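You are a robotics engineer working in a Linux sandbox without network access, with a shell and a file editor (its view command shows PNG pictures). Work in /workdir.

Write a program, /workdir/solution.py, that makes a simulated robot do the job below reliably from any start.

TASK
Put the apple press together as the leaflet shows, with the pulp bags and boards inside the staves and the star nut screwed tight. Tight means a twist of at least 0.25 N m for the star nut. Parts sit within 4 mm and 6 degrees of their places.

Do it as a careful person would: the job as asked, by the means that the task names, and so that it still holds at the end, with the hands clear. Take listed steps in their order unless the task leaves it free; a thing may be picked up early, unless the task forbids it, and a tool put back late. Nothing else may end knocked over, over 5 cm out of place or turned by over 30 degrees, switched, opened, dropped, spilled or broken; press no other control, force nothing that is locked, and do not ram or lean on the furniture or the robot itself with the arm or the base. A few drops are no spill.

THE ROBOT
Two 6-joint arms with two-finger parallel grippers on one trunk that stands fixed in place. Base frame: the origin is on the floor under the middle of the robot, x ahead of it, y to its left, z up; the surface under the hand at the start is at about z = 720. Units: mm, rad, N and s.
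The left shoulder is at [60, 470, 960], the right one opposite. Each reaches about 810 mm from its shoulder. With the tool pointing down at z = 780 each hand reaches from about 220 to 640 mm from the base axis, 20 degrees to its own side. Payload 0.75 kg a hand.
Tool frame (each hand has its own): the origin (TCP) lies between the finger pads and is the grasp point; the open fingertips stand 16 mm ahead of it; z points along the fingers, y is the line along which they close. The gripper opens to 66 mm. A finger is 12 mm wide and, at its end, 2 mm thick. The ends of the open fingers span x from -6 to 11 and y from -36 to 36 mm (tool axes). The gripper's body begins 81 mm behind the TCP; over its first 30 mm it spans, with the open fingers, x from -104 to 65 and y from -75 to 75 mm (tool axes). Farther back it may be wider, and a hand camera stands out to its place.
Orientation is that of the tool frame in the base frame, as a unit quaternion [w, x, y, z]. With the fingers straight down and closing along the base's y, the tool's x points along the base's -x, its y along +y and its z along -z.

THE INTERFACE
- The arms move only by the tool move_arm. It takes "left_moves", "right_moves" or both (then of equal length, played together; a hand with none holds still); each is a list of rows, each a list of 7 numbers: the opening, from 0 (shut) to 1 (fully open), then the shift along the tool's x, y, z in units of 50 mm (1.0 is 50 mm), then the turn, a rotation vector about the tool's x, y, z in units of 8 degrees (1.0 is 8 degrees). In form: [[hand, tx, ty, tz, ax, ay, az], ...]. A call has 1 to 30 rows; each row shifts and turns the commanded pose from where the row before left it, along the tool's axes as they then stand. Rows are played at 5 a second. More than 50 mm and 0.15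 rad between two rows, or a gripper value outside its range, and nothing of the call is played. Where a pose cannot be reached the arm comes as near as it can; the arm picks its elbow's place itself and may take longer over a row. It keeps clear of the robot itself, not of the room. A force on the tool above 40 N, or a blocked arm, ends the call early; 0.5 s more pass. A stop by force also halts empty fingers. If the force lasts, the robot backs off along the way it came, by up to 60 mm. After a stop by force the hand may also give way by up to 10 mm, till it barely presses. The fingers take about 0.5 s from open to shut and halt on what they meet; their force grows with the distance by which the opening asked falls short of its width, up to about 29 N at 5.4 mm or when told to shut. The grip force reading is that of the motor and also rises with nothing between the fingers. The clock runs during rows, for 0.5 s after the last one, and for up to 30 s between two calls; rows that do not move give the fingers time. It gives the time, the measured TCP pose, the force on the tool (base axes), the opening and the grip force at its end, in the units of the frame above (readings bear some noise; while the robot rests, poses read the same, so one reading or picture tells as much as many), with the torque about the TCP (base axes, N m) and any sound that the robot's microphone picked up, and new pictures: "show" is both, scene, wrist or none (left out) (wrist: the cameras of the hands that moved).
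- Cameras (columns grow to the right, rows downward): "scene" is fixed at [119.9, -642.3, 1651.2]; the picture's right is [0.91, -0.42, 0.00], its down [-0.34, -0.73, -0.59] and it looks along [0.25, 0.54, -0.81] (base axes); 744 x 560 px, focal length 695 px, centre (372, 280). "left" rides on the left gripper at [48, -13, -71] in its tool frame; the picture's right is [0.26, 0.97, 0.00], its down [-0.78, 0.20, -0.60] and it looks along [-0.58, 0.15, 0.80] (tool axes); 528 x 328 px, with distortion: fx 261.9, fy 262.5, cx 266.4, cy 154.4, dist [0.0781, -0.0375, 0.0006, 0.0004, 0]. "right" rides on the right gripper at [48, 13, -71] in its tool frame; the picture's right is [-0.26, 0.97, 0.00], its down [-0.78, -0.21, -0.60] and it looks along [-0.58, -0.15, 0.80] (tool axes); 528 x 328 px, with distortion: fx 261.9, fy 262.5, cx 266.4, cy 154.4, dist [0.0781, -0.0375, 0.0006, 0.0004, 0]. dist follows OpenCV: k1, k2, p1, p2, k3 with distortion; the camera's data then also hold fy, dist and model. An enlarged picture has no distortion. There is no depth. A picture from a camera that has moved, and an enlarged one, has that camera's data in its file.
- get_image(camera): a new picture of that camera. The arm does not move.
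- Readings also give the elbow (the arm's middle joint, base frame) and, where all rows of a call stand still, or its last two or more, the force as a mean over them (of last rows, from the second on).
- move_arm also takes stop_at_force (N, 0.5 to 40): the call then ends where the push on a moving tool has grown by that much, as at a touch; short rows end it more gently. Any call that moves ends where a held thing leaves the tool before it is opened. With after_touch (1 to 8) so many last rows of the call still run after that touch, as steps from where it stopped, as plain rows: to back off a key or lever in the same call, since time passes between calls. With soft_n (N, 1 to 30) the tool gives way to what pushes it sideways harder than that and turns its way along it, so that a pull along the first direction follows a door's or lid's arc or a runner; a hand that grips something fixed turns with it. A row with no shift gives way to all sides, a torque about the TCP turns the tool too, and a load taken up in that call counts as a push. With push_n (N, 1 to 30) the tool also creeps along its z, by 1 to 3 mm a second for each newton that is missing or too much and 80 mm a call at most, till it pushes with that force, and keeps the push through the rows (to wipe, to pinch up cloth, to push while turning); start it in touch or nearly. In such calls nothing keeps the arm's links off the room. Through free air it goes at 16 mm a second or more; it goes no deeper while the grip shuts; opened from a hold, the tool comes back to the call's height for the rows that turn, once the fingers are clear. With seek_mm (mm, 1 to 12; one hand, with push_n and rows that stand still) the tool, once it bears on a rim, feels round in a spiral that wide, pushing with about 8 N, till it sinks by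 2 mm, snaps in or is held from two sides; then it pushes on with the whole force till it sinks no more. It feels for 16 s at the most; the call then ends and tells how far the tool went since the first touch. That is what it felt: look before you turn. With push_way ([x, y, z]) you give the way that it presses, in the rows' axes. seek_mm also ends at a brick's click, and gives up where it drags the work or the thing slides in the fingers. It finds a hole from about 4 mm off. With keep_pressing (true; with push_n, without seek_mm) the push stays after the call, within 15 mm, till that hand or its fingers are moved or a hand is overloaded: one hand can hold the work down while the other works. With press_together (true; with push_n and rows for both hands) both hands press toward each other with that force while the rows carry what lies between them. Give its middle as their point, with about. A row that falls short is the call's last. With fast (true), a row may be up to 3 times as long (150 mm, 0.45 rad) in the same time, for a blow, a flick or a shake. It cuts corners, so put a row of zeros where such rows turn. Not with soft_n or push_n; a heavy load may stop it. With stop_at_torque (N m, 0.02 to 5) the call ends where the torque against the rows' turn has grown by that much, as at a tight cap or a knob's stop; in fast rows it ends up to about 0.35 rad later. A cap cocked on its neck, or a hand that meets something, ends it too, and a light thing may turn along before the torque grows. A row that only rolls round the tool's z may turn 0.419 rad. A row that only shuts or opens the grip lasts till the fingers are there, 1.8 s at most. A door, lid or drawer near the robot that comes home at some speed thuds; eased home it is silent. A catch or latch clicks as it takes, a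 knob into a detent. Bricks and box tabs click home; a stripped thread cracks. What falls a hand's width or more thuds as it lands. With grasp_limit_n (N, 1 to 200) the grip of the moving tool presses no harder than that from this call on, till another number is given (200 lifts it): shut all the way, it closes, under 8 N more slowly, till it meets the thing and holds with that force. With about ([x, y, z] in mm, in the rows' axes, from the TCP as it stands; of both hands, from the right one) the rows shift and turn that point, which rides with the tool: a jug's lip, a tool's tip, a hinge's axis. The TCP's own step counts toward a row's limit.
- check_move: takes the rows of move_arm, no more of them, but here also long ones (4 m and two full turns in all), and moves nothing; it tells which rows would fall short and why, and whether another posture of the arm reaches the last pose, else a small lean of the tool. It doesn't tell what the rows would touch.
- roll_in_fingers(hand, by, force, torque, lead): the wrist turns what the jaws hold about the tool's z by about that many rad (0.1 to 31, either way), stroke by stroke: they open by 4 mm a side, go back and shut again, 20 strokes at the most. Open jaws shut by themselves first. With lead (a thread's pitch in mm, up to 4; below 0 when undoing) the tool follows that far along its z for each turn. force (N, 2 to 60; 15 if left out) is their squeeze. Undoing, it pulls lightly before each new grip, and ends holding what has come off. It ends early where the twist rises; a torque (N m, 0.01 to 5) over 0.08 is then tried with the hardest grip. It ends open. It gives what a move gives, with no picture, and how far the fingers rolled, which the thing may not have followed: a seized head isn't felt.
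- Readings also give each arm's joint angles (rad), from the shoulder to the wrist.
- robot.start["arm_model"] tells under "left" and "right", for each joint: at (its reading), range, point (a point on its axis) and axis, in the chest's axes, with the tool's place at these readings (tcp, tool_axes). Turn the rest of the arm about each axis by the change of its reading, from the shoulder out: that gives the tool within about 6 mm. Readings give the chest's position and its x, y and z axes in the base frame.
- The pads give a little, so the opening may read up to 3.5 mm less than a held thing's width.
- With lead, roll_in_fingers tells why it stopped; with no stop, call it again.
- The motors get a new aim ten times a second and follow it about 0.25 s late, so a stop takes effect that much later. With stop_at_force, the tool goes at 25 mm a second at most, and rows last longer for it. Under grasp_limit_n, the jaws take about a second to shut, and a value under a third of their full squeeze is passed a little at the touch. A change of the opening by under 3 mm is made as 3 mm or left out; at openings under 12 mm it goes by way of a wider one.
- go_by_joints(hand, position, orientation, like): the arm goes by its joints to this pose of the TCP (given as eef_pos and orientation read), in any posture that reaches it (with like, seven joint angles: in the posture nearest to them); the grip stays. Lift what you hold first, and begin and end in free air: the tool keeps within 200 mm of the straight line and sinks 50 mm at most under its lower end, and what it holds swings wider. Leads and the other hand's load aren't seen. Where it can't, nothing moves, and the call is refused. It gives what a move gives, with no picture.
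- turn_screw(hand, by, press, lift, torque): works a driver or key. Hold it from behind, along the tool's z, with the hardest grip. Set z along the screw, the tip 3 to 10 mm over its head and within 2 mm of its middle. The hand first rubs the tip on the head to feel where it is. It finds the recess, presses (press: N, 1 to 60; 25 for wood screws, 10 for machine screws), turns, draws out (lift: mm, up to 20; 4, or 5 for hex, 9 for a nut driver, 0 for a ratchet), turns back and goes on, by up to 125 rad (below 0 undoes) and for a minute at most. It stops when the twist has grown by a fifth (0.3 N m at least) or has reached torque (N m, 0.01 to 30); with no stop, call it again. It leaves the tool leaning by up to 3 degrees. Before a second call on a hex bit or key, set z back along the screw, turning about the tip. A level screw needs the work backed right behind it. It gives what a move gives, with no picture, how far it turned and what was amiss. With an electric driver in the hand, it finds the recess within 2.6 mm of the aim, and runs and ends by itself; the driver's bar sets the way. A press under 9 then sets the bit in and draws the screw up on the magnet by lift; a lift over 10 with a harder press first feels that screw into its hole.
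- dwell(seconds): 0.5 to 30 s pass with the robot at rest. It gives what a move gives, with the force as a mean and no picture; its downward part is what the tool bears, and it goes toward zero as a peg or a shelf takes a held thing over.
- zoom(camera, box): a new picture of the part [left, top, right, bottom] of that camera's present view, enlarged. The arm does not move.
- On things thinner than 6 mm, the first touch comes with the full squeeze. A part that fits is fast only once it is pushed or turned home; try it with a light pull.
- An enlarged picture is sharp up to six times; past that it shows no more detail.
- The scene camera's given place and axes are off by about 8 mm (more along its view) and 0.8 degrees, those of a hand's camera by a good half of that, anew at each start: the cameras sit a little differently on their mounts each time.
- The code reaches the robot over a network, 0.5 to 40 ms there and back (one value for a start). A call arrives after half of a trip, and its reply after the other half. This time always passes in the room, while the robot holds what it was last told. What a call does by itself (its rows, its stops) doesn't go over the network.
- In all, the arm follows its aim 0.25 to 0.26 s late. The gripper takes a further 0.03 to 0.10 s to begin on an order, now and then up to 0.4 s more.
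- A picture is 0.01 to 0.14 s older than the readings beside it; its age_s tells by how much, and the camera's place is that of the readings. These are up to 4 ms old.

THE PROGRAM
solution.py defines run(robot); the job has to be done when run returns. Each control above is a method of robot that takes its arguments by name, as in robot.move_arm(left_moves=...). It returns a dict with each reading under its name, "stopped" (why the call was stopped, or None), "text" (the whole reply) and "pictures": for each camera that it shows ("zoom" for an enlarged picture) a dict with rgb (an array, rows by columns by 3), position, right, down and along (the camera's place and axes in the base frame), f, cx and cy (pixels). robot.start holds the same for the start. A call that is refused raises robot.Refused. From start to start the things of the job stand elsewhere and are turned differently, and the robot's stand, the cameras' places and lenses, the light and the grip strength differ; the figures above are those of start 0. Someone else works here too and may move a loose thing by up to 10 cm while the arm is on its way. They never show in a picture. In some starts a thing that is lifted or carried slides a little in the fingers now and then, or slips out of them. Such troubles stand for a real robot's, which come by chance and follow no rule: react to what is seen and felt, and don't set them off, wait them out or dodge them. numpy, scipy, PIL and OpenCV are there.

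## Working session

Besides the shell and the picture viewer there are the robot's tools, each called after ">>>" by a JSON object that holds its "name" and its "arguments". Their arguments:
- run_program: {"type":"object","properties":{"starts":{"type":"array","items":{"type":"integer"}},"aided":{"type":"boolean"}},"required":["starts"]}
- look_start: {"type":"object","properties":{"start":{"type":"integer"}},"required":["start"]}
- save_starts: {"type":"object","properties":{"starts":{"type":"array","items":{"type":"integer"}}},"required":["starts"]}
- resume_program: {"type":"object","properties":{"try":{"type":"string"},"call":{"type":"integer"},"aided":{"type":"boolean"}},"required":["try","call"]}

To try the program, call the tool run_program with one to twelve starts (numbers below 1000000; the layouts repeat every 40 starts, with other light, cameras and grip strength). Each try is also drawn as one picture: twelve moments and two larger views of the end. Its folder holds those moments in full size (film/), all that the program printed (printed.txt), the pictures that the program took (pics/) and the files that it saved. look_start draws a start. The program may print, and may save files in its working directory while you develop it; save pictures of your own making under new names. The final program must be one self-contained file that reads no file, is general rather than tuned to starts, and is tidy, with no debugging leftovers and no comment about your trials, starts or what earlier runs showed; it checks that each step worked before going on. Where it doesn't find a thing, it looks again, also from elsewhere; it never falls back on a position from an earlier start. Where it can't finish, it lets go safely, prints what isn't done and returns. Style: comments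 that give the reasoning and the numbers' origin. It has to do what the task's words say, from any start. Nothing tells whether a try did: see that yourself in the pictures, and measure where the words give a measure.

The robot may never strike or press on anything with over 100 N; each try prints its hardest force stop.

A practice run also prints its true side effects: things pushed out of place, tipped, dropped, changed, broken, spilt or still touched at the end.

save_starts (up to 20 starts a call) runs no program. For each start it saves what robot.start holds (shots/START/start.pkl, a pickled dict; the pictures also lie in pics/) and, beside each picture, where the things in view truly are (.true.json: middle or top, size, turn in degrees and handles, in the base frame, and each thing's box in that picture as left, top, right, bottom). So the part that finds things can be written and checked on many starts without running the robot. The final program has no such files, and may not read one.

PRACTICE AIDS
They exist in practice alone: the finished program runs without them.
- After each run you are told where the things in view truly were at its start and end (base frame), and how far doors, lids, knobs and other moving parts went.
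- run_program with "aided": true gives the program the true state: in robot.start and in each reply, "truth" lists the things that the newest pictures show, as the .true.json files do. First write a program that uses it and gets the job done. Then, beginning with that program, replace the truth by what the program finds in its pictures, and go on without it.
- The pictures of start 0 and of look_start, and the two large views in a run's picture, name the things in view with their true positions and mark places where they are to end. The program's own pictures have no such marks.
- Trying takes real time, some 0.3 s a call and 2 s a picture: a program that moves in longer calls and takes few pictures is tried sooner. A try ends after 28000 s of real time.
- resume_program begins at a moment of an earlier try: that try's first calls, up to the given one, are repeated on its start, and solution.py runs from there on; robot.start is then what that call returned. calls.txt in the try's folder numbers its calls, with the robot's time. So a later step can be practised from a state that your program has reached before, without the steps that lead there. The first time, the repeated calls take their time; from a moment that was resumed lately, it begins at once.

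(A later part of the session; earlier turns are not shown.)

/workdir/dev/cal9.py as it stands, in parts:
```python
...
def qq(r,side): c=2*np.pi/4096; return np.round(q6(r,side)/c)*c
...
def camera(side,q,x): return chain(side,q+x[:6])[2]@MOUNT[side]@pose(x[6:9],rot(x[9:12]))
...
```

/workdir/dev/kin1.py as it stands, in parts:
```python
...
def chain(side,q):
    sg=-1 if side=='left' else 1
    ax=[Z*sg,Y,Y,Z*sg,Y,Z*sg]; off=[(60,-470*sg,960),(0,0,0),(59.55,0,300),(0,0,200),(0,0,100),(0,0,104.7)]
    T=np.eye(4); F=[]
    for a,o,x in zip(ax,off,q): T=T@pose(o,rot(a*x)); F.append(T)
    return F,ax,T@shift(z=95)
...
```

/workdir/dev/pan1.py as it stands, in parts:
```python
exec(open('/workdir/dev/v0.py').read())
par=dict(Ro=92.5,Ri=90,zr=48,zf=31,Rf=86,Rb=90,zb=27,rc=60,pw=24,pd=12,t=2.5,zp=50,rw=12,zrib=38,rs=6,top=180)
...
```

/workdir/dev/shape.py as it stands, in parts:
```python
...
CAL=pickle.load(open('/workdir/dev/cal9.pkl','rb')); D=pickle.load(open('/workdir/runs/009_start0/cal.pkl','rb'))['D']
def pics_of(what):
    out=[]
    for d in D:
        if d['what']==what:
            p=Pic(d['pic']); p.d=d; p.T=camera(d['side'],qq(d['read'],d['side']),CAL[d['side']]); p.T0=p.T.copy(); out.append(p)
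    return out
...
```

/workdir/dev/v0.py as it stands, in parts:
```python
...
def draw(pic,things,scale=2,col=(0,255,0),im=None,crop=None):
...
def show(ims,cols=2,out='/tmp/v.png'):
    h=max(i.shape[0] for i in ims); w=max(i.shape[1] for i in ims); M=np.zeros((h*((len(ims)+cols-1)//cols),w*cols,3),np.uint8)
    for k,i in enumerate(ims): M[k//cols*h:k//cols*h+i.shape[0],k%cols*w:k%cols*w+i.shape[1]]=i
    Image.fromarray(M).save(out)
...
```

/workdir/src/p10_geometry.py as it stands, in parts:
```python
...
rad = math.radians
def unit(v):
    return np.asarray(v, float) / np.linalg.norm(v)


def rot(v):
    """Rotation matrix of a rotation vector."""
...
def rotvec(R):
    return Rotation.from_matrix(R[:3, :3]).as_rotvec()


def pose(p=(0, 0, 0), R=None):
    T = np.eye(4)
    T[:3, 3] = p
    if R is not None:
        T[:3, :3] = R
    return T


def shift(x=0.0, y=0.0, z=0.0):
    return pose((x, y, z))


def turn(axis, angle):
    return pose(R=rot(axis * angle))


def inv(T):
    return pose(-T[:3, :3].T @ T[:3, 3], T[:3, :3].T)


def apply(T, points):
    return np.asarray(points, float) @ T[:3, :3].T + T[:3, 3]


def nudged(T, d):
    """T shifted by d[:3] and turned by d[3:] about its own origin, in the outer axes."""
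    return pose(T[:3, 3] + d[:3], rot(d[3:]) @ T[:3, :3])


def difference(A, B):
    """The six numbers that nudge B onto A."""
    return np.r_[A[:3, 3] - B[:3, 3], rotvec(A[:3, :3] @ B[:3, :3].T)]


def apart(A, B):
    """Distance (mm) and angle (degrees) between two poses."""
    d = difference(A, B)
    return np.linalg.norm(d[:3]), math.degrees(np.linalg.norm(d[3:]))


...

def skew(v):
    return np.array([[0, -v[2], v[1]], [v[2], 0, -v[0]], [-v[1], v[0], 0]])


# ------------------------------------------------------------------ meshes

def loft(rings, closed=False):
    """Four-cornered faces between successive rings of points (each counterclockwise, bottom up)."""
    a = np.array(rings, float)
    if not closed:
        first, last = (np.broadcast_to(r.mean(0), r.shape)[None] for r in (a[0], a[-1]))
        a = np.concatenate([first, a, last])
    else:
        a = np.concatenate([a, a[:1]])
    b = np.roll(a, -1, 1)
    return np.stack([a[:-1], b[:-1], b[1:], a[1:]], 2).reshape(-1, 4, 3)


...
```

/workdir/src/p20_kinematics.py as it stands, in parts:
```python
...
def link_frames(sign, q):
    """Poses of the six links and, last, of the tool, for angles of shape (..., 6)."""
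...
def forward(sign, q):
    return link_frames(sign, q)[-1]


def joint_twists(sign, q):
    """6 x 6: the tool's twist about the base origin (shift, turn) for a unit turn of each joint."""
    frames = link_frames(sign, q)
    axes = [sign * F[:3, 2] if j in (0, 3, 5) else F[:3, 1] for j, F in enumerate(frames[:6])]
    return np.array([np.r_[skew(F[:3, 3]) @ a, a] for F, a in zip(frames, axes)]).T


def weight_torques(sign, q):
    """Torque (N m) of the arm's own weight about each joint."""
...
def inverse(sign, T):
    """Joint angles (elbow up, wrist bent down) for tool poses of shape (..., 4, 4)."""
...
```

```bash
cd /workdir; tail -n +228 solution.py | head -60; python - <<'E'
import pickle
L=pickle.load(open('/workdir/runs/011_start3/log.pkl','rb')); print(type(L),len(L)); print(L[3] if isinstance(L,list) else L.keys())
E
```

```text
import pickle,time
def run(robot):
    print('T0',time.time())
    rng=np.random.default_rng(1); LOG=[]
    for side,sg in (('left',-1),('right',1)):
        aim=pose([380,-sg*400,1040],np.diag([-1.,1,-1]))
        r=robot.go_by_joints(hand=side,position=list(aim[:3,3]),orientation=[0,0,1,0])
        def play(qs,tag):
            nonlocal aim
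            rows=[]
            for q in qs:
                T=forward(sg,q); E=inv(aim)@T; rows.append([1.0,*(E[:3,3]/50),*(rotvec(E)/rad(8))]); aim=T
            for k in range(0,len(rows),30): r=robot.move_arm(**{side+'_moves':[[float(x) for x in w] for w in rows[k:k+30]]})
            LOG.append((side,tag,np.array(qs[-1]),np.delete(r[side+'_joint angles'],2),r[side+'_wrist_force'],r['t']))
            if r['stopped'] or 'short' in r['text']: print(r['text'])
        for k in range(7):
            while True:
                d=rng.uniform(280,680); a=sg*rng.uniform(-0.1,0.7)
                T=pose(shoulder(sg)+[d*np.cos(a),d*np.sin(a),rng.uniform(-20,40)],rot(Z*(a+rng.uniform(-1,1)))@rot(Y*-rng.uniform(0,0.7))@rot(Z*rng.uniform(-2,2))@np.diag([-1.,1,-1])); q=inverse(sg,T)
                if np.all(q>Q_LOW+.1) and np.all(q<Q_HIGH-.1) and T[0,3]<600: break
            q0=inverse(sg,aim); n=int(np.abs(q-q0).sum()/0.08)+1
            play([q0+(q-q0)*(i+1)/n for i in range(n)],'far')
            s=np.array([1,1,-1,1,1,1])
            for dr in (1,-1):
                play([q+dr*s*0.01*i for i in range(1,7)],('slow',dr*s)); q=q+dr*s*0.06
                play([q+dr*s*0.004],('step',dr*s)); q=q+dr*s*0.004
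                if k<2: play([q]*10,('wait',dr*s))
        q0=inverse(sg,aim); q=inverse(sg,pose([330,-sg*470,1040],np.diag([-1.,1,-1]))); n=int(np.abs(q-q0).sum()/0.08)+1
        play([q0+(q-q0)*(i+1)/n for i in range(n)],'far')
    pickle.dump(LOG,open('log.pkl','wb')); print('T1',time.time())
<class 'list'> 80
('left', ('wait', array([ 1,  1, -1,  1,  1,  1])), array([ 0.79808162,  0.44875487,  1.36476869, -0.12825964,  1.27369898,
        0.78574463]), array([ 0.796,  0.456,  1.375, -0.129,  1.276,  0.785]), [-4.1, 5.1, -1.6], 12.8)
```

```bash
cd /workdir; cat > /tmp/a.py <<'E'
exec(open('/workdir/src/p10_geometry.py').read()); exec(open('/workdir/src/p20_kinematics.py').read())
import pickle
np.set_printoptions(precision=2,suppress=True,linewidth=200)
A=[];F=[]
for run in ('011_start3','011_start4'):
  for side,tag,qc,q,f,t in pickle.load(open(f'/workdir/runs/{run}/log.pkl','rb')):
    sg=-1 if side=='left' else 1
    q=np.array(q); T=forward(sg,q); W=joint_twists(sg,q); J=np.r_[(W[:3]-skew(T[:3,3])@W[3:])/1000,W[3:]]
    Ji=np.linalg.inv(J.T)[:3]; g=weight_torques(sg,q)
    A.append(np.c_[Ji*(qc-q),(Ji*g)[:,1:5]]); F.append(f)
A=np.concatenate(A);F=np.concatenate(F); c=np.linalg.lstsq(A,F,rcond=None)[0]; print(c,np.std(F),np.std(F-A@c))
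E
python /tmp/a.py
```

```text
[ -5.86 -97.91 -55.91  39.38 -12.63  -7.19  -0.18  -0.07   0.41   0.09] 3.7285546460074697 1.2892290791175123
```

```bash
mkdir -p /workdir/src && cd /workdir && python - <<'E'
s=open('src/p10_geometry.py').read()
s=s[:s.index('# ------------------------------------------------------------------ meshes')]
s=s.replace('''def skew(v):
    return np.array([[0, -v[2], v[1]], [v[2], 0, -v[0]], [-v[1], v[0], 0]])
''','''def skew(v):
    return np.array([[0, -v[2], v[1]], [v[2], 0, -v[0]], [-v[1], v[0], 0]])


def adjoint(T):
    """Takes a small motion (shift, turn) in a pose's own axes to the same motion about the outer origin."""
    R = T[:3, :3]
    return np.block([[R, skew(T[:3, 3]) @ R], [np.zeros((3, 3)), R]])


def moved(T, d):
    """T after the small motion d (shift, turn) in its own axes."""
    return T @ pose(d[:3], rot(d[3:6]))
''')
open('src/p10_geometry.py','w').write(s.rstrip()+'\n')
E
cat > /workdir/src/p15_bodies.py <<'E'


# ------------------------------------------------------------------ bodies

def loft(rings, closed=False):
    """Four-cornered faces between successive rings of points (each counterclockwise, bottom up)."""
    a = np.array(rings, float)
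    if not closed:
        first, last = (np.broadcast_to(r.mean(0), r.shape)[None] for r in (a[0], a[-1]))
        a = np.concatenate([first, a, last])
    else:
        a = np.concatenate([a, a[:1]])
    b = np.roll(a, -1, 1)
    return np.stack([a[:-1], b[:-1], b[1:], a[1:]], 2).reshape(-1, 4, 3)


def ring(outline, z):
    outline = np.asarray(outline, float)
    return np.c_[outline, np.full(len(outline), z)]


def circle(r, n=32):
    a = np.arange(n) * 2 * math.pi / n
    return r * np.c_[np.cos(a), np.sin(a)]


def oblong(x0, x1, y0, y1):
    return np.array([[x1, y0], [x1, y1], [x0, y1], [x0, y0]], float)


def rectangle(dx, dy):
    return oblong(-dx / 2, dx / 2, -dy / 2, dy / 2)


def lathe(profile, n=32, closed=False):
    return loft([ring(circle(r, n), z) for r, z in profile], closed)


def prism(outline, z0, z1):
    return loft([ring(outline, z0), ring(outline, z1)])


def box(x0, x1, y0, y1, z0, z1):
    return prism(oblong(x0, x1, y0, y1), z0, z1)


def face_normals(quads):
    """Unit normals of the faces that have an area, and which those are."""
    normals = np.cross(quads[:, 2] - quads[:, 0], quads[:, 3] - quads[:, 1])
    size = np.linalg.norm(normals, axis=1)
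    return normals[size > 1e-6] / size[size > 1e-6, None], size > 1e-6


class Mesh:
    """What a camera sees of a rigid thing: its faces, and points along its edges with the two faces at each."""

    def __init__(self, *solids, spacing=3.0):
        quads = np.concatenate(solids)
        self.normals, real = face_normals(quads)
        self.quads = quads[real]
        owner = np.concatenate([np.full(len(s), k) for k, s in enumerate(solids)])[real]
        self.corners = np.unique(self.quads.reshape(-1, 3), axis=0)
        self.middle = (self.corners.min(0) + self.corners.max(0)) / 2
        self.radius = np.linalg.norm(self.corners - self.middle, axis=1).max()
        waiting, samples = {}, []
        for face, quad in enumerate(np.round(self.quads, 4) + 0.0):
            for a, b in zip(quad, np.roll(quad, -1, 0)):
                other = waiting.pop((owner[face], b.tobytes(), a.tobytes()), None)
                length = np.linalg.norm(b - a)
                if other is None:
                    waiting[owner[face], a.tobytes(), b.tobytes()] = face
                elif length > 0.3 and self.normals[face] @ self.normals[other] < 0.9999:
                    n = max(1, round(length / spacing))
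                    samples += [[*(a + (b - a) * (k + 0.5) / n), *((b - a) / length), length / n,
                                 *self.normals[face], *self.normals[other]] for k in range(n)]
        s = np.array(samples)
        self.points, self.tangents, self.lengths = s[:, :3], s[:, 3:6], s[:, 6]
        self.side_a, self.side_b = s[:, 7:10], s[:, 10:]
        # Faces that meet at under 32 degrees stand for a smooth surface: they show only as an outline.
        self.sharp = (self.side_a * self.side_b).sum(1) < 0.85

    def edges_from(self, eye):
        """Indices of the edge points that face an eye, and whether each lies on the outline."""
        a, b = (((eye - self.points) * side).sum(1) > 0 for side in (self.side_a, self.side_b))
        shown = np.flatnonzero((a != b) | (self.sharp & a))
        return shown, (a != b)[shown]


def hidden(points, bodies):
    """Which points (seen from the origin) lie behind a face of one of the (body, pose) pairs."""
    out = np.zeros(len(points), bool)
    rays = points.astype(np.float32)
    lengths = np.linalg.norm(points, axis=1)
    for body, T in bodies:
        middle = apply(T, body.middle)
        along = np.clip(points @ middle / lengths, 0, lengths)
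        near = np.flatnonzero((middle @ middle - 2 * along * (points @ middle) / lengths + along ** 2
                               < body.radius ** 2) & ~out)
        if len(near):
            quads, normals = apply(T, body.quads), body.normals @ T[:3, :3].T
            level = (normals * quads[:, 0]).sum(1)
            quads, normals, level = (a[level < 0] for a in (quads, normals, level))
            sides = np.cross(np.roll(quads, -1, 1), quads).astype(np.float32)
            hit = normals.astype(np.float32) @ rays[near].T < (level - 0.15)[:, None]
            for k in range(4):
                hit &= sides[:, k] @ rays[near].T >= 0
            out[near] = hit.any(0)
    return out


def directions(vectors, most):
    """Up to `most` distinct directions among the vectors, the longest first."""
    kept = []
    for v in sorted(vectors, key=lambda v: -v @ v):
        if v @ v > 1e-6 and len(kept) < most and all(abs(unit(v) @ k) < 0.999 for k in kept):
            kept.append(unit(v))
    return np.array(kept)


class Solid:
    """A convex piece of a thing or of the robot, for working out clearances."""

    def __init__(self, quads):
        self.normals, real = face_normals(quads)
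        self.quads = quads[real]
        self.corners = np.unique(quads.reshape(-1, 3), axis=0)
        self.middle = (self.corners.min(0) + self.corners.max(0)) / 2
        self.radius = np.linalg.norm(self.corners - self.middle, axis=1).max()
        self.axes = directions(self.normals, 30)
        self.edges = directions((quads[:, 1] - quads[:, 0]).tolist() @ np.eye(3), 4)
        self.edges = directions(np.r_[(quads[:, 3] - quads[:, 0])[len(quads) // 3:-(len(quads) // 3)],
                                      self.edges], 6)


class Placed:
    """Solids at their poses, with upright boxes round them to pass over the distant ones quickly."""

    def __init__(self, pairs):
        self.pairs = pairs
        self.corners = [apply(T, s.corners) for s, T in pairs]
        self.low = np.array([c.min(0) for c in self.corners]).reshape(-1, 3)
        self.high = np.array([c.max(0) for c in self.corners]).reshape(-1, 3)

    def gap(self, other, enough):
        """The least distance to another set (below 0: overlap), or `enough` if it is more than that."""
        boxes = np.maximum(self.low[:, None] - other.high, other.low - self.high[:, None]).max(2)
        for i, j in zip(*np.nonzero(boxes < enough)):
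            (a, A), (b, B) = self.pairs[i], other.pairs[j]
            # Two convex solids are parted along a face's normal or across two edges, if at all.
            u, v = a.edges @ A[:3, :3].T, b.edges @ B[:3, :3].T
            across = (u[:, None, [1, 2, 0]] * v[:, [2, 0, 1]] - u[:, None, [2, 0, 1]] * v[:, [1, 2, 0]]).reshape(-1, 3)
            across /= np.sqrt((across ** 2).sum(1, keepdims=True)) + 1e-9
            axes = np.concatenate([a.axes @ A[:3, :3].T, b.axes @ B[:3, :3].T, across]).T
            p, q = self.corners[i] @ axes, other.corners[j] @ axes
            parted = np.maximum(p.min(0) - q.max(0), q.min(0) - p.max(0))[(axes ** 2).sum(0) > 0.9].max()
            enough = min(enough, max(parted, boxes[i, j]))
        return enough
E
cd /workdir; cat > /tmp/a.py <<'E'
exec(open('/workdir/dev/shape.py').read().rsplit("\nif __name__",1)[0])
# finger outline check against the other hand's camera
def finger(sg,h):
    R=[(-75,-21,21,8,29),(-43,-28.5,28,8,29),(-30,-23,20.5,5,24),(0,-8.5,12,1.5,9),(16,-2,8,0,1.5)]
    return loft([ring(oblong(x0,x1,*sorted((sg*(h+a),sg*(h+b)))),z) for z,x0,x1,a,b in R])
def oblong(x0,x1,y0,y1): return np.array([[x1,y0],[x1,y1],[x0,y1],[x0,y0]],float)
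ims=[]
P=pics_of('hand')
for k in (1,5,9,13):
    p=P[k]; rd=p.d['read']; print(rd.keys() if k==1 else '',rd['right_width'])
    T=chain('right',qq(rd,'right')+CAL['right'][:6])[2]; m=Mesh(finger(1,33),finger(-1,33),spacing=4)
    u=p.px(apply(inv(p.T)@T,[0,0,-10])); im=draw(p,[(m,T)],3); u=(u*3).astype(int)
    ims.append(im[max(0,u[1]-200):u[1]+200,max(0,u[0]-380):u[0]+380])
show(ims,2)
E
python /tmp/a.py
```

```text
dict_keys(['stopped', 't', 'left_eef_pos', 'left_orientation', 'left_wrist_force', 'left_wrist_torque', 'left_width', 'left_finger_force', 'left_joint angles', 'left_elbow', 'right_eef_pos', 'right_orientation', 'right_wrist_force', 'right_wrist_torque', 'right_width', 'right_finger_force', 'right_joint angles', 'right_elbow', "right joints allow a turn about the tool's z of", 'chest position', 'chest axes']) 65.8Traceback (most recent call last):
  File "/tmp/a.py", line 11, in <module>
    T=chain('right',qq(rd,'right')+CAL['right'][:6])[2]; m=Mesh(finger(1,33),finger(-1,33),spacing=4)
                                                           ^^^^
NameError: name 'Mesh' is not defined
```

```bash
cd /workdir; python - <<'E'
s=open('src/p15_bodies.py').read()
a=s.index('class Solid:'); b=s.index('class Placed:')
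s=s[:a]+'''class Solid(Mesh):
    """A convex piece of a thing or of the robot, for working out clearances."""

    def __init__(self, quads):
        super().__init__(quads, spacing=1000.0)
        self.axes = directions(self.normals, 30)
        self.edges = directions(self.tangents * self.lengths[:, None], 7)


'''+s[b:]
open('src/p15_bodies.py','w').write(s)
s=open('dev/v0.py').read()
s=s.replace("import pickle\n","exec(open('/workdir/src/p15_bodies.py').read())\nimport pickle\n",1); open('dev/v0.py','w').write(s)
E
sed -i 's/print(rd.keys() if k==1 else .., *rd\[.right_width.\])/pass/' /tmp/a.py; python /tmp/a.py >/dev/null && echo ok
```

```text
ok
```

View /tmp/v.png

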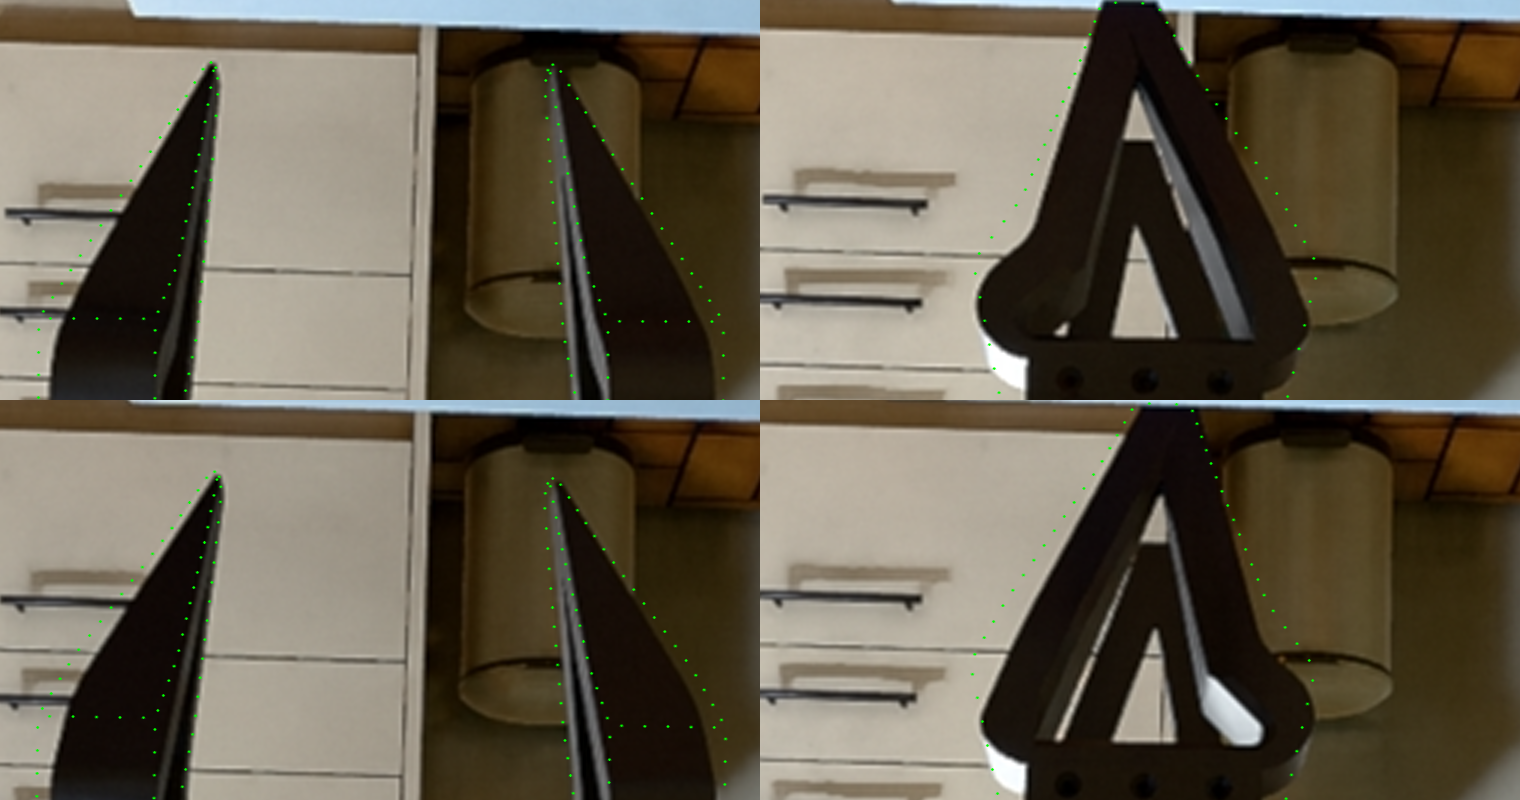

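```bash
cd /workdir; cat > src/p30_shapes.py <<'E'


# ------------------------------------------------------------------ shapes
# Sizes are those of the parts themselves, measured in calibrated close-up pictures.  A part's origin
# is the middle of its underside as it stands in the finished press (the pan's: on the table).

TABLE = 720.0           # table top, from the robot's description
BOARD_TOP = 729.0       # the parts are laid out on and beside two 9 mm work boards
FLOOR = 30.0            # the pan's floor, over the table
POCKET_RADIUS = 62.0    # twelve pockets, every 30 degrees from the rib
POCKET_TOP = 48.5
SPINDLE_TOP = 180.0
STAVE_LENGTH = 120.0


class Kind:
    """A sort of thing: its look (mesh, colour) and the convex solids that it fills."""

    def __init__(self, name, colour, faces, solids=None, spacing=3.0):
        self.name, self.colour = name, colour
        self.mesh = Mesh(*faces, spacing=spacing)
        self.solids = [Solid(s) for s in (faces if solids is None else solids)]


def half_round(r, flat, n):
    a = np.linspace(math.asin(flat / r), math.pi - math.asin(flat / r), n)
    return r * np.c_[np.cos(a), np.sin(a)]


def bored_disc(r, height):
    return lathe([(r, 0), (r, height), (8.7, height), (6.7, height - 2), (6.7, 0)], 32, closed=True)


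def pan_kind():
    inner, outer = rectangle(10.6, 22.8), rectangle(17.8, 30.0)
    pocket = loft([ring(outer, FLOOR), ring(outer, POCKET_TOP), ring(inner, POCKET_TOP), ring(inner, FLOOR)], True)
    faces = [lathe([(88.2, 24), (92.5, 45.8), (92, 45.8), (85.7, FLOOR)], 48),
             lathe([(6, FLOOR), (6, SPINDLE_TOP)], 16), box(-52, 52, -6, 6, FLOOR, 36.2)]
    faces += [apply(turn(Z, rad(30 * k)) @ shift(POCKET_RADIUS), pocket) for k in range(12)]
    solids = [lathe([(94, 0), (94, POCKET_TOP)], 16), lathe([(6.2, FLOOR), (6.2, SPINDLE_TOP)], 12),
              box(-8, 8, -116, -90, 0, 40)]
    return Kind("pan", "red", faces, solids)


def hoop_kind():
    """A skirt that goes round the staves, a rim that lies on them, and two lugs on its x axis."""
    lugs = [box(x - 3.5, x + 3.5, -12.5, 12.5, 20, 45) for x in (66, -66)]
    band = lathe([(72.5, 0), (72.5, 20), (55, 20), (55, 17), (69, 17), (69, 0)], 48, closed=True)
    sectors = [apply(turn(Z, rad(30 * k)), prism([[73, -19.5], [73, 19.5], [54, 14.5], [54, -14.5]], 0, 20))
               for k in range(12)]
    return Kind("hoop", "red", [band] + lugs, sectors + lugs)


def nut_kind():
    a = np.arange(36) * rad(10)
    star = ((24.5 + 3.7 * np.cos(6 * a)) * np.array([np.cos(a), np.sin(a)])).T
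    hub = lathe([(14, 0), (14, 14)], 16)
    return Kind("nut", "black", [prism(star, 14, 28), hub], [prism(star[::6], 14, 28), hub], spacing=2.0)


PAN, HOOP, NUT = pan_kind(), hoop_kind(), nut_kind()
STAVE = Kind("stave", "oak", [box(-5, 5, -11, 11, 0, STAVE_LENGTH)], spacing=2.5)
BAG = Kind("bag", "cream", [prism(half_round(50, 9, 21), 0, 85)], [prism(half_round(50, 9, 11), 0, 85)])
BOARD = Kind("board", "oak", [prism(half_round(52, 8, 21), 0, 16)], [prism(half_round(52, 8, 11), 0, 16)])
BLOCK = Kind("block", "walnut", [bored_disc(28, 28.5)], [prism(circle(28, 16), 0, 28.5)])
WASHER = Kind("washer", "grey", [bored_disc(21, 12)], [prism(circle(21, 16), 0, 12)])

# The staves wait in two rows of six sockets.
SOCKETS = [shift(x, y) for x in (-31, 31) for y in range(-110, 111, 44)]
RACK = Kind("rack", "oak", [apply(T, STAVE.mesh.quads) for T in SOCKETS], [box(-45, 45, -130, 130, 0, 16)], 5.0)


def finger(side):
    sections = [(-75, -21, 21, 6, 27), (-43, -27, 27, 5, 27), (16, -2, 8, 0, 1.5)]     # z, x from, to, y from, to
    return Solid(loft([ring(oblong(x0, x1, *sorted((side * y0, side * y1))), z) for z, x0, x1, y0, y1 in sections]))


FULL_OPENING = 66.0
FINGERS = [finger(1), finger(-1)]
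# In the tool's axes: the fingers' rail, the gripper's body, and the housings on either side of it.
PALM = [Solid(b) for b in (box(-20, 20, -75, 75, -100, -73), box(-40, 30, -38, 38, -175, -90),
                           box(-118, -30, -24, 24, -140, -92))]
CAMERA_HOUSING = Solid(box(20, 63, -27, 27, -100, -72))
# In the axes of the links: turret, upper arm, the two halves of the forearm, wrist.
LIMBS = [Solid(b) for b in (box(-50, 50, -62, 62, -127, 35), box(-30, 75, -52, 52, 0, 325),
                            box(-30, 30, -50, 50, -20, 200), box(-30, 30, -38, 38, 0, 115),
                            box(-25, 25, -36, 36, -20, 50))]


def hand_solids(T, opening):
    fingers = [(f, T @ shift(y=side * opening / 2)) for f, side in zip(FINGERS, (1, -1))]
    return fingers + [(s, T) for s in PALM + [CAMERA_HOUSING]]


def arm_solids(sign, q, opening):
    frames = link_frames(sign, q)
    return hand_solids(frames[-1], opening) + list(zip(LIMBS[1:], frames[1:]))
E
cat > src/p40_belief.py <<'E'


# ------------------------------------------------------------------ belief
# The arms and cameras are some millimetres and degrees from where they read, anew at each start, while a
# stave has under a millimetre of play in its pocket.  So one Kalman filter holds the errors of both arms,
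# all three cameras and every thing, and each picture of anything known corrects them all.

class Belief:
    """Covariance of all errors.  Each owner keeps its own values and takes corrections by correct()."""

    def __init__(self):
        self.P = np.zeros((0, 0))
        self.owners = []

    def join(self, owner, spread):
        n = len(self.P)
        self.P = np.pad(self.P, (0, len(spread)))
        self.owners.append(owner)
        block = slice(n, n + len(spread))
        self.restart(block, np.diag(np.square(spread)))
        return block

    def restart(self, block, covariance):
        self.P[block, :] = self.P[:, block] = 0
        self.P[block, block] = covariance

    def fade(self, block, keep, spread):
        """Keep so much of what is known of these errors; the rest is drawn anew."""
        self.P[block, :] *= keep[:, None]
        self.P[:, block] *= keep
        self.P[block, block] += np.diag(np.square(spread) * (1 - keep ** 2))

    def learn(self, A, noise, H, b):
        """Take in evidence (information H, gradient b) on the quantities A @ errors + noise."""
        PA = self.P @ A.T
        gain = PA @ np.linalg.inv(np.eye(len(b)) + H @ (A @ PA + noise))
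        self.P -= gain @ H @ PA.T
        self.P = (self.P + self.P.T) / 2
        correction = gain @ b
        for owner in self.owners:
            owner.correct(correction[owner.block])


def spread(mm, deg):
    """Six standard deviations, from one or three each for shift and turn."""
    return np.r_[np.broadcast_to(mm, 3), np.radians(np.broadcast_to(deg, 3))]


class Thing:
    """A thing in the room, or in a hand (then `local` is its pose in that hand's axes)."""

    def __init__(self, belief, kind, T, doubt):
        self.belief, self.kind, self.local, self.holder = belief, kind, T, None
        self.block = belief.join(self, doubt)
        self.seated = False

    @property
    def T(self):
        return self.local if self.holder is None else self.holder.tool @ self.local

    def correct(self, d):
        self.local = moved(self.local, d)

    def put(self, T, doubt, holder=None):
        """Believe it anew at T, give or take `doubt` (six deviations in its own axes, about its middle)."""
        self.holder = holder
        self.local = T if holder is None else inv(holder.tool) @ T
        self.belief.restart(self.block, 0)
        self.loosen(doubt, shift(*self.kind.mesh.middle))

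    def loosen(self, doubt, about):
        """Allow that it has moved by `doubt` in the frame `about` (given in the thing's axes)."""
        A = adjoint(about)
        self.belief.P[self.block, self.block] += A @ np.diag(np.square(doubt)) @ A.T

    def twist(self):
        """How its motion about the base origin depends on the errors."""
        A = np.zeros((6, len(self.belief.P))) if self.holder is None else self.holder.twist()
        A[:, self.block] = adjoint(self.T)
        return A

    def solids(self, T=None):
        T = self.T if T is None else T
        return [(s, T) for s in self.kind.solids]


def camera_pose(picture):
    u, _, v = np.linalg.svd(np.array([picture["right"], picture["down"], picture["along"]], float).T)
    return pose(picture["position"], u @ v)


class Camera:
    """The scene camera, or that of an arm (then `mount` is its pose in the tool's axes)."""

    def __init__(self, belief, name, picture, arm=None):
        self.belief, self.name, self.arm = belief, name, arm
        self.mount = camera_pose(picture) if arm is None else inv(arm.tool) @ camera_pose(picture)
        self.f, self.centre = picture["f"], np.array([picture["cx"], picture["cy"]], float)
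        self.size = np.array(picture["rgb"].shape[1::-1])
        self.scale = 0.0
        # The mounts' errors as the robot's description gives them, and a little on the focal length.
        self.doubt = np.r_[spread((8, 8, 14), 0.9) if arm is None else spread(4.5, 0.55), 0.003]
        self.block = belief.join(self, self.doubt)

    @property
    def T(self):
        return self.mount if self.arm is None else self.arm.tool @ self.mount

    def correct(self, d):
        self.mount = moved(self.mount, d)
        self.scale += d[6]

    def twist(self):
        A = np.zeros((6, len(self.belief.P))) if self.arm is None else self.arm.twist()
        A[:, self.block.start:self.block.stop - 1] = adjoint(self.T)
        return A
E
cat > src/p45_pictures.py <<'E'


# ---------------------------------------------------------------- pictures

BINS = 8        # directions of edges that are told apart


class Picture:
    """An enlarged (and so undistorted) picture.  While `frozen` is None its camera has not moved since."""

    def __init__(self, camera, data, robot_solids):
        self.camera, self.rgb = camera, data["rgb"]
        self.given_f = data["f"]
        self.centre = np.array([data["cx"], data["cy"]], float) - 0.5     # pixel centres are whole numbers here
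        self.size = np.array(self.rgb.shape[1::-1])
        self.robot_solids = robot_solids
        self.frozen = None
        self.maps = {}
        # The square root evens out the grain and the contrast between light and shade.
        self.image = cv2.GaussianBlur(np.sqrt(self.rgb.astype(np.float32) + 6), (0, 0), 0.8)

    @property
    def T(self):
        return self.camera.T if self.frozen is None else self.frozen

    @property
    def f(self):
        return self.given_f * (1 + self.camera.scale)

    def freeze(self):
        self.frozen = self.T
        return self

    def pixels(self, points):
        """Where points (in the camera's axes) show."""
        return points[..., :2] / np.maximum(points[..., 2:], 1.0) * self.f + self.centre

    def shows(self, points, border=3):
        uv = self.pixels(points)
        return (points[..., 2] > 20) & ((uv > border) & (uv < self.size - 1 - border)).all(-1)

    def edge_maps(self, blur):
        """For each direction, how clearly (0 to about 1) an edge across it runs near each pixel."""
        if 0 not in self.maps:
            self.maps[0] = oriented_edges(self.image)
        if blur not in self.maps:
            self.maps[blur] = np.array([cv2.GaussianBlur(m, (0, 0), blur) for m in self.maps[0]]) * blur * 1.6
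        return self.maps[blur]

    def edges_across(self, uv, normals, reach):
        """The four strongest edges within `reach` px along each normal: how far along, and how clear."""
        steps = np.arange(-reach - 1, reach + 1.01, 0.5)
        profile = 0
        for aside in (-1.5, 0, 1.5):
            at = ((uv + aside * normals[:, ::-1] * [-1, 1])[:, None] + steps[:, None] * normals[:, None])
            profile = profile + cv2.remap(self.image, at.astype(np.float32), None, cv2.INTER_LINEAR,
                                          borderMode=cv2.BORDER_REPLICATE)
        slope = np.linalg.norm(profile[:, 4:] - profile[:, :-4], axis=2) / 3
        before, at, after = slope[:, :-2], slope[:, 1:-1], slope[:, 2:]
        peaks = at * ((at > before) & (at >= after))
        places = steps[3:-3] + 0.25 * (after - before) / np.maximum(2 * at - after - before, 1e-6) * (peaks > 0)
        best = np.argsort(-peaks, 1)[:, :4]
        strength = np.take_along_axis(peaks, best, 1) ** 2
        return np.take_along_axis(places, best, 1), strength / (strength + 0.5)


def oriented_edges(image):
    """Thinned edges of a picture, sorted by the direction of their normal."""
    gx, gy = (cv2.Sobel(image, cv2.CV_32F, *d) / 4 for d in ((1, 0), (0, 1)))
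    xx, yy, xy = (cv2.GaussianBlur(p.sum(2), (0, 0), 0.7) for p in (gx * gx, gy * gy, gx * gy))
    energy = cv2.magnitude(xx - yy, 2 * xy)
    double = cv2.phase(xx - yy, 2 * xy)
    ridge = np.clip(2.2 * (energy / (cv2.GaussianBlur(energy, (0, 0), 2.0) + 1e-4) - 1), 0, 1)
    clarity = ridge * energy / (energy + 0.25)
    return np.array([clarity * np.maximum(np.cos(double - 2 * math.pi * k / BINS), 0) ** 3 for k in range(BINS)],
                    np.float32)


def direction_bins(normals):
    return np.round(np.arctan2(normals[..., 1], normals[..., 0]) * BINS / math.pi).astype(int) % BINS


class Outline:
    """The edges of a mesh at pose T that a picture should show, and how they move with the mesh."""

    def __init__(self, picture, mesh, T, others):
        view = inv(picture.T)
        C = view @ T
        index, self.outer = mesh.edges_from(inv(C)[:3, 3])
        points = apply(C, mesh.points[index])
        seen = picture.shows(points)
        seen[seen] = ~hidden(points[seen], [(mesh, C)] + [(body, view @ at) for body, at in others])
        index, points, self.outer = index[seen], points[seen], self.outer[seen]
        self.uv = picture.pixels(points)
        along = (picture.pixels(points + 0.1 * mesh.tangents[index] @ C[:3, :3].T) - self.uv) * 10
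        length = np.linalg.norm(along, axis=1) + 1e-9
        self.normals = along[:, ::-1] * [-1, 1] / length[:, None]
        # Points closer than 4 px tell the same; edges inside the outline are often faint.
        self.weights = np.minimum(1, length * mesh.lengths[index] / 4) * np.where(self.outer, 1.0, 0.6)
        slope = np.concatenate([np.broadcast_to(np.eye(2), (len(index), 2, 2)),
                                -(points[:, :2] / points[:, 2:])[..., None]], 2)
        slope = slope * (picture.f / points[:, 2])[:, None, None] @ C[:3, :3]
        # Pixels for each of: the mesh's shift and turn in its own axes, and the focal length's error.
        self.motion = np.concatenate([slope, np.cross(mesh.points[index][:, None], slope),
                                      (self.uv - picture.centre)[..., None]], 2)
        self.across = np.einsum("ni,nij->nj", self.normals, self.motion)


# What a picture's edges cannot tell, however many there are: the shapes are known only so well.
SHAPE_DOUBT = np.r_[spread(0.15, 0.08), 1e-4]
FROZEN_DOUBT = spread(1.0, 0.2)     # of a camera that has moved on since


class Fit:
    """A thing's pose fitted to the edges in some pictures.  Nothing is believed until accept()."""

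    def __init__(self, thing, pictures, others, seed=0):
        self.thing, self.pictures, self.others = thing, pictures, others
        self.mesh, self.start, belief = thing.kind.mesh, thing.T, thing.belief
        back = adjoint(inv(self.start))
        n = 7 * len(pictures)
        # Seven quantities for each picture: the thing's error as seen from that camera, and the lens's.
        self.A, self.noise = np.zeros((n, len(belief.P))), np.diag(np.tile(SHAPE_DOUBT ** 2, len(pictures)))
        for k, picture in enumerate(pictures):
            rows = slice(7 * k, 7 * k + 6)
            self.A[rows] = back @ thing.twist()
            if picture.frozen is None:
                self.A[rows] -= back @ picture.camera.twist()
                self.A[7 * k + 6, picture.camera.block.stop - 1] = 1
            else:
                B = adjoint(inv(self.start) @ picture.T)
                self.noise[rows, rows] += B @ np.diag(FROZEN_DOUBT ** 2) @ B.T
        self.prior = self.A @ belief.P @ self.A.T + self.noise
        self.root = np.linalg.cholesky(self.prior + 1e-12 * np.eye(n))
        self.random = np.random.default_rng(seed)
        self.score = self.amount = self.surprise = 0.0
        self.delta, self.H, self.b = np.zeros(n), np.zeros((n, n)), np.zeros(n)
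        self.search()

    def outlines(self, delta):
        """Each picture's outline of the thing, were its errors these."""
        out = []
        for picture, d in zip(self.pictures, delta.reshape(-1, 7)):
            outline = Outline(picture, self.mesh, moved(self.start, d), self.others + picture.robot_solids)
            outline.uv = outline.uv + outline.motion[..., 6] * d[6]
            out.append(outline)
        return out

    def search(self):
        """Try many poses that the belief allows on blurred edges, then refine the few best."""
        outlines = self.outlines(self.delta)
        if sum(o.weights.sum() for o in outlines) < 8:
            return
        swing = max(np.sqrt(np.square(o.across @ self.root[7 * k:7 * k + 7]).sum(1).mean())
                    for k, o in enumerate(outlines) if len(o.uv))
        starts = [np.zeros(len(self.delta))]
        if swing > 1.5:
            starts = self.likely_poses(outlines, swing)
        best = max((self.refine(self.root @ z) for z in starts), key=lambda r: r[0])
        _, self.delta, self.H, self.b, self.score, self.amount = best
        self.surprise = np.linalg.norm(np.linalg.solve(self.root, self.delta))

    def likely_poses(self, outlines, swing):
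        blur = 2 if swing < 7 else 4 if swing < 20 else 7
        slopes = np.concatenate([o.across @ self.root[7 * k:7 * k + 7] for k, o in enumerate(outlines)])
        strength, axes = np.linalg.eigh(slopes.T @ slopes / len(slopes))
        strength, axes = np.sqrt(strength[strength > 0.1]), axes[:, strength > 0.1]     # px for one deviation

        def merit(w, blur):
            total = 0
            for k, (picture, o) in enumerate(zip(self.pictures, outlines)):
                some = slice(None, None, len(o.uv) // 160 + 1)
                motion = (o.motion[some] @ self.root[7 * k:7 * k + 7] @ axes).astype(np.float32)
                u, v = (np.clip(o.uv[some, i, None] + 0.5 + motion[:, i] @ w.T.astype(np.float32), 0,
                                picture.size[i] - 1).astype(np.int32) for i in (0, 1))
                found = picture.edge_maps(blur)[direction_bins(o.normals[some])[:, None], v, u]
                total = total + o.weights[some] @ found * some.step
            return total / sum(o.weights.sum() for o in outlines) - 0.004 * np.square(w).sum(1)

        def distinct(w, value, count, px):
            kept = []
            for i in np.argsort(-value)[:300]:
                if len(kept) < count and all(np.linalg.norm((w[i] - k) * strength) > px for k in kept):
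                    kept.append(w[i])
            return np.array(kept)

        w = self.random.normal(size=(3000, len(strength))) * self.random.uniform(0.3, 1.6, (3000, 1))
        w = distinct(w, merit(w, blur), 8, 1.5 * blur)
        for step, blur in ((1.0 * blur, blur), (0.6 * blur, blur), (0.6 * blur, min(blur, 4)), (1.5, 2), (0.8, 2)):
            tries = w[:, None] + self.random.normal(size=(len(w), 60, w.shape[1])) * np.minimum(
                step / strength / 1.5, 0.7) * np.linspace(0, 1.5, 60)[:, None]
            value = merit(tries.reshape(-1, w.shape[1]), blur).reshape(len(w), 60)
            w, value = tries[np.arange(len(w)), value.argmax(1)], value.max(1)
        good = value > value.max() - 0.1
        return list(distinct(w[good], value[good], 3, 2.5) @ axes.T)

    def refine(self, delta):
        """Pull the outline onto the nearest edges, with a narrowing sense of what is near."""
        n = len(delta)
        for widths in ((3.0, 2.4, 2.0, 1.6), (1.6, 1.2, 1.0, 0.9, 0.9)):
            outlines, base = self.outlines(delta), delta
            found = [p.edges_across(o.uv, o.normals, math.ceil(2.5 * widths[0])) if len(o.uv) else None
                     for p, o in zip(self.pictures, outlines)]
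            for width in widths:
                H, b, matched = np.zeros((n, n)), np.zeros(n), 0.0
                for k, (o, edges) in enumerate(zip(outlines, found)):
                    if edges is not None:
                        rows = slice(7 * k, 7 * k + 7)
                        miss = edges[0] - (o.across @ (delta - base)[rows])[:, None]
                        chance = edges[1] * np.exp(-0.5 * (miss / (1.3 * width)) ** 2)
                        total = chance.sum(1) + 1e-9
                        weight = o.weights * total / (total + 0.15)
                        matched += weight.sum()
                        # Neighbouring points err alike, so each counts as a fifth.
                        weighted = o.across.T * (0.2 * weight / width ** 2)
                        H[rows, rows] = weighted @ o.across
                        b[rows] = weighted @ ((chance * miss).sum(1) / total + o.across @ delta[rows])
                delta = self.prior @ np.linalg.solve(np.eye(n) + H @ self.prior, b)
        amount = sum(o.weights.sum() for o in outlines)
        score = matched / max(amount, 8)
        return score - 0.003 * np.square(np.linalg.solve(self.root, delta)).sum(), delta, H, b, score, amount

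    def accept(self):
        self.thing.belief.learn(self.A, self.noise, self.H, self.b)
E
cat > src/p50_arm.py <<'E'


# -------------------------------------------------------------------- arms

COUNT = 2 * math.pi / 4096      # the joints' readings come in these steps
# How far the links may truly stand from the readings: for good (rad), by their weight (rad per N m),
# and changing as the arm moves (rad).  Together they give the 2 to 6 degrees of the robot's description.
OFFSET_DOUBT = np.radians([1.3, 1.3, 1.3, 3.5, 3.0, 3.5])
SAG_DOUBT = np.radians([0, 0.05, 0.08, 0.4, 0.4, 0])
PLAY_DOUBT = np.array([0.7, 0.9, 1.1, 2.0, 2.5, 2.0]) * 1e-3
# How far a joint stops short of its command (rad), measured by moving each way in free air: friction,
# the friction that comes with the load (per N m), and the give under the load (per N m).
FRICTION = np.array([2.0, 4.0, 8.0, 4.0, 4.0, 2.0]) * 1e-3
LOAD_FRICTION = np.array([0, 1.25, 0, 0, 0, 0]) * 1e-3
DROOP = np.array([0, 2.5, 1.8, 9.0, 9.0, 0]) * 1e-3
ROW_MM, ROW_RAD = 50.0, rad(8)      # the units of a row


class Interrupted(Exception):
    """A move was ended early by the robot."""


def read_joints(reply, name):
    return np.round(np.delete(reply[name + "_joint angles"], 2) / COUNT) * COUNT


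def eased(length):
    """Fractions of a way of `length` full rows, one for each row, starting and ending slowly."""
    n = 1
    while True:
        k = np.arange(n)
        steps = np.minimum(1, np.minimum((k + 1) / 2.5, (n - k) / 3.5))
        if steps.sum() >= length:
            return np.cumsum(steps) / steps.sum()
        n += 1


class Arm:
    """One arm: where it truly is, and how to bring it to a true pose in spite of its soft joints."""

    def __init__(self, robot, belief, name):
        self.robot, self.belief, self.name = robot, belief, name
        self.sign = 1 if name == "right" else -1
        self.errors = np.zeros(24)          # offset, sag, play and rounding of each joint
        self.doubt = np.r_[OFFSET_DOUBT, SAG_DOUBT, PLAY_DOUBT, [0.3 * COUNT] * 6]
        self.block = belief.join(self, self.doubt)
        self.reading = self.aim = self.goal = read_joints(robot.start, name)
        self.width = self.opening = robot.start[name + "_width"]
        self.reply, self.load, self.cached = robot.start, None, None
        self.way = np.zeros(6)              # -1 to 1: which way each joint last went
        self.trim = np.zeros((2, 6))        # what the lag was lately seen to be beyond the above, each way
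        self.camera = Camera(belief, name, robot.start["pictures"][name], self)

    # Where it is.

    def correct(self, d):
        self.errors = self.errors + d
        self.cached = None

    def bend(self, q):
        """True joint angles less their readings, near the posture q."""
        offset, sag, play, _ = self.errors.reshape(4, 6)
        return offset + sag * weight_torques(self.sign, q) + play

    def state(self):
        if self.cached is None:
            q = self.reading + self.bend(self.reading) + self.errors[18:]
            self.cached = q, forward(self.sign, q)
        return self.cached

    @property
    def q(self):
        return self.state()[0]

    @property
    def tool(self):
        return self.state()[1]

    def twist(self):
        """How the tool's motion about the base origin depends on the errors."""
        J = joint_twists(self.sign, self.q)
        A = np.zeros((6, len(self.belief.P)))
        A[:, self.block] = np.hstack([J, J * weight_torques(self.sign, self.reading), J, J])
        return A

    def arrive(self, reading):
        """Take new joint readings; what was learnt of play and rounding fades with the way gone."""
        travel = np.abs(reading - self.reading)
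        keep = np.r_[np.ones(12), np.exp(-(travel + 0.1 * travel.sum()) / 0.5), travel.sum() < 1e-9]
        self.belief.fade(self.block, keep, self.doubt)
        self.errors = self.errors * keep
        self.reading, self.cached = reading, None

    def solids(self, q=None, opening=None):
        return arm_solids(self.sign, self.q if q is None else q, self.width if opening is None else opening)

    # How it is moved.

    def lag(self, q, way):
        load = weight_torques(self.sign, q)
        usual = way * (FRICTION + LOAD_FRICTION * np.abs(load)) - DROOP * load
        return usual + self.trim[0] * (1 - way) / 2 + self.trim[1] * (1 + way) / 2

    def take(self, reply):
        self.reply, self.width = reply, reply[self.name + "_width"]
        self.arrive(read_joints(reply, self.name))

    def anchor(self):
        """Rows count from the commanded pose, which no reading tells; go_by_joints sets it outright."""
        self.way = np.zeros(6)
        self.aim = self.reading + self.lag(self.reading, self.way)
        T = forward(self.sign, self.aim)
        x, y, z, w = Rotation.from_matrix(T[:3, :3]).as_quat().tolist()
        self.take(self.robot.go_by_joints(hand=self.name, position=T[:3, 3].tolist(), orientation=[w, x, y, z],
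                                          like=np.insert(self.aim, 2, 0).tolist()))
        self.goal = self.reading

    def rows_to(self, aim):
        """Rows that take the command to these joint angles."""
        A, B = forward(self.sign, self.aim), forward(self.sign, aim)
        mm, deg = apart(A, B)
        n = max(1, math.ceil(mm / 49), math.ceil(deg / 8.4))
        rows = []
        for B in forward(self.sign, np.linspace(self.aim, aim, n + 1)[1:]):
            step = inv(A) @ B
            rows.append([self.opening / FULL_OPENING, *(step[:3, 3] / ROW_MM).tolist(),
                         *(rotvec(step) / ROW_RAD).tolist()])
            A = B
        self.aim = aim
        return rows

    def rows_through(self, path):
        """Rows for true joint angles, one set a row; each command leads by the joint's expected lag."""
        rows = []
        for q in path:
            goal = q - self.bend(q)
            self.way = np.clip(self.way + (goal - self.goal) / 1e-3, -1, 1)
            self.goal = goal
            rows += self.rows_to(goal + self.lag(goal, self.way))
        return rows

    def send(self, rows, **options):
        for k in range(0, len(rows), 30):
            self.take(self.robot.move_arm(**{self.name + "_moves": rows[k:k + 30]}, **options))
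            if self.reply["stopped"]:
                why = self.reply["stopped"]
                self.anchor()
                raise Interrupted(why)

    def follow(self, path, free=True, **options):
        """Go through true joint angles.  In free air, what is left of the lag is remembered for next time."""
        before = self.reading
        self.send(self.rows_through(path), **options)
        if free:
            miss = np.clip(self.goal - self.reading, -0.012, 0.012)
            gone = np.abs(self.goal - before) > 4e-3
            for side, way in zip(self.trim, (-1, 1)):
                side += miss * gone * np.where(self.way * way > 0, 0.6, 0.15)

    def leg(self, q0, q1, speed=1.0):
        """Joint angles, a row apart, straight from q0 to q1."""
        frames = forward(self.sign, np.linspace(q0, q1, 7))
        steps = np.array([apart(a, b) for a, b in zip(frames, frames[1:])]).max(0) * 6
        length = max(steps[0] / 44, steps[1] / 7.8, np.abs(q1 - q0).max() / 0.16)
        return list(q0 + eased(length / speed)[:, None] * (q1 - q0))

    def line(self, A, B, speed=1.0):
        """Joint angles, a row apart, that take the tool straight from pose A to pose B."""
        mm, deg = apart(A, B)
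        d = difference(B, A)
        return list(inverse(self.sign, np.array([nudged(A, d * s) for s in eased(max(mm / 44, deg / 7.8) / speed)])))

    def settle(self, T, within=0.7, tries=4):
        """Nudge the joints, in free air, till the tool is at T."""
        for _ in range(tries):
            mm, deg = apart(T, self.tool)
            if mm < within and deg < 0.5 * within:
                break
            miss = inverse(self.sign, T) - self.q
            wanted = np.abs(miss) > 0.55 * COUNT
            way = np.where(wanted, np.sign(miss), self.way)
            # A joint that has to turn back is first taken across the dead band of its friction, not quite all of it.
            across = 0.8 * (self.lag(self.reading, way) - self.lag(self.reading, self.way))
            self.way, self.goal = way, self.reading + miss * wanted
            self.send(self.rows_to(self.aim + miss * wanted + across))
        self.keep_lag()

    def keep_lag(self):
        """Make the lag that the joints have now the one expected, so that the next move starts without a jerk."""
        self.goal = self.reading
        extra = self.aim - self.reading - self.lag(self.reading, self.way)
        self.trim += extra * np.array([self.way < 0.5, self.way > -0.5])

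    def set_opening(self, mm, **options):
        self.opening = min(mm, FULL_OPENING)
        self.send(self.rows_to(self.aim), **options)
E
```

```text
(no output)
```

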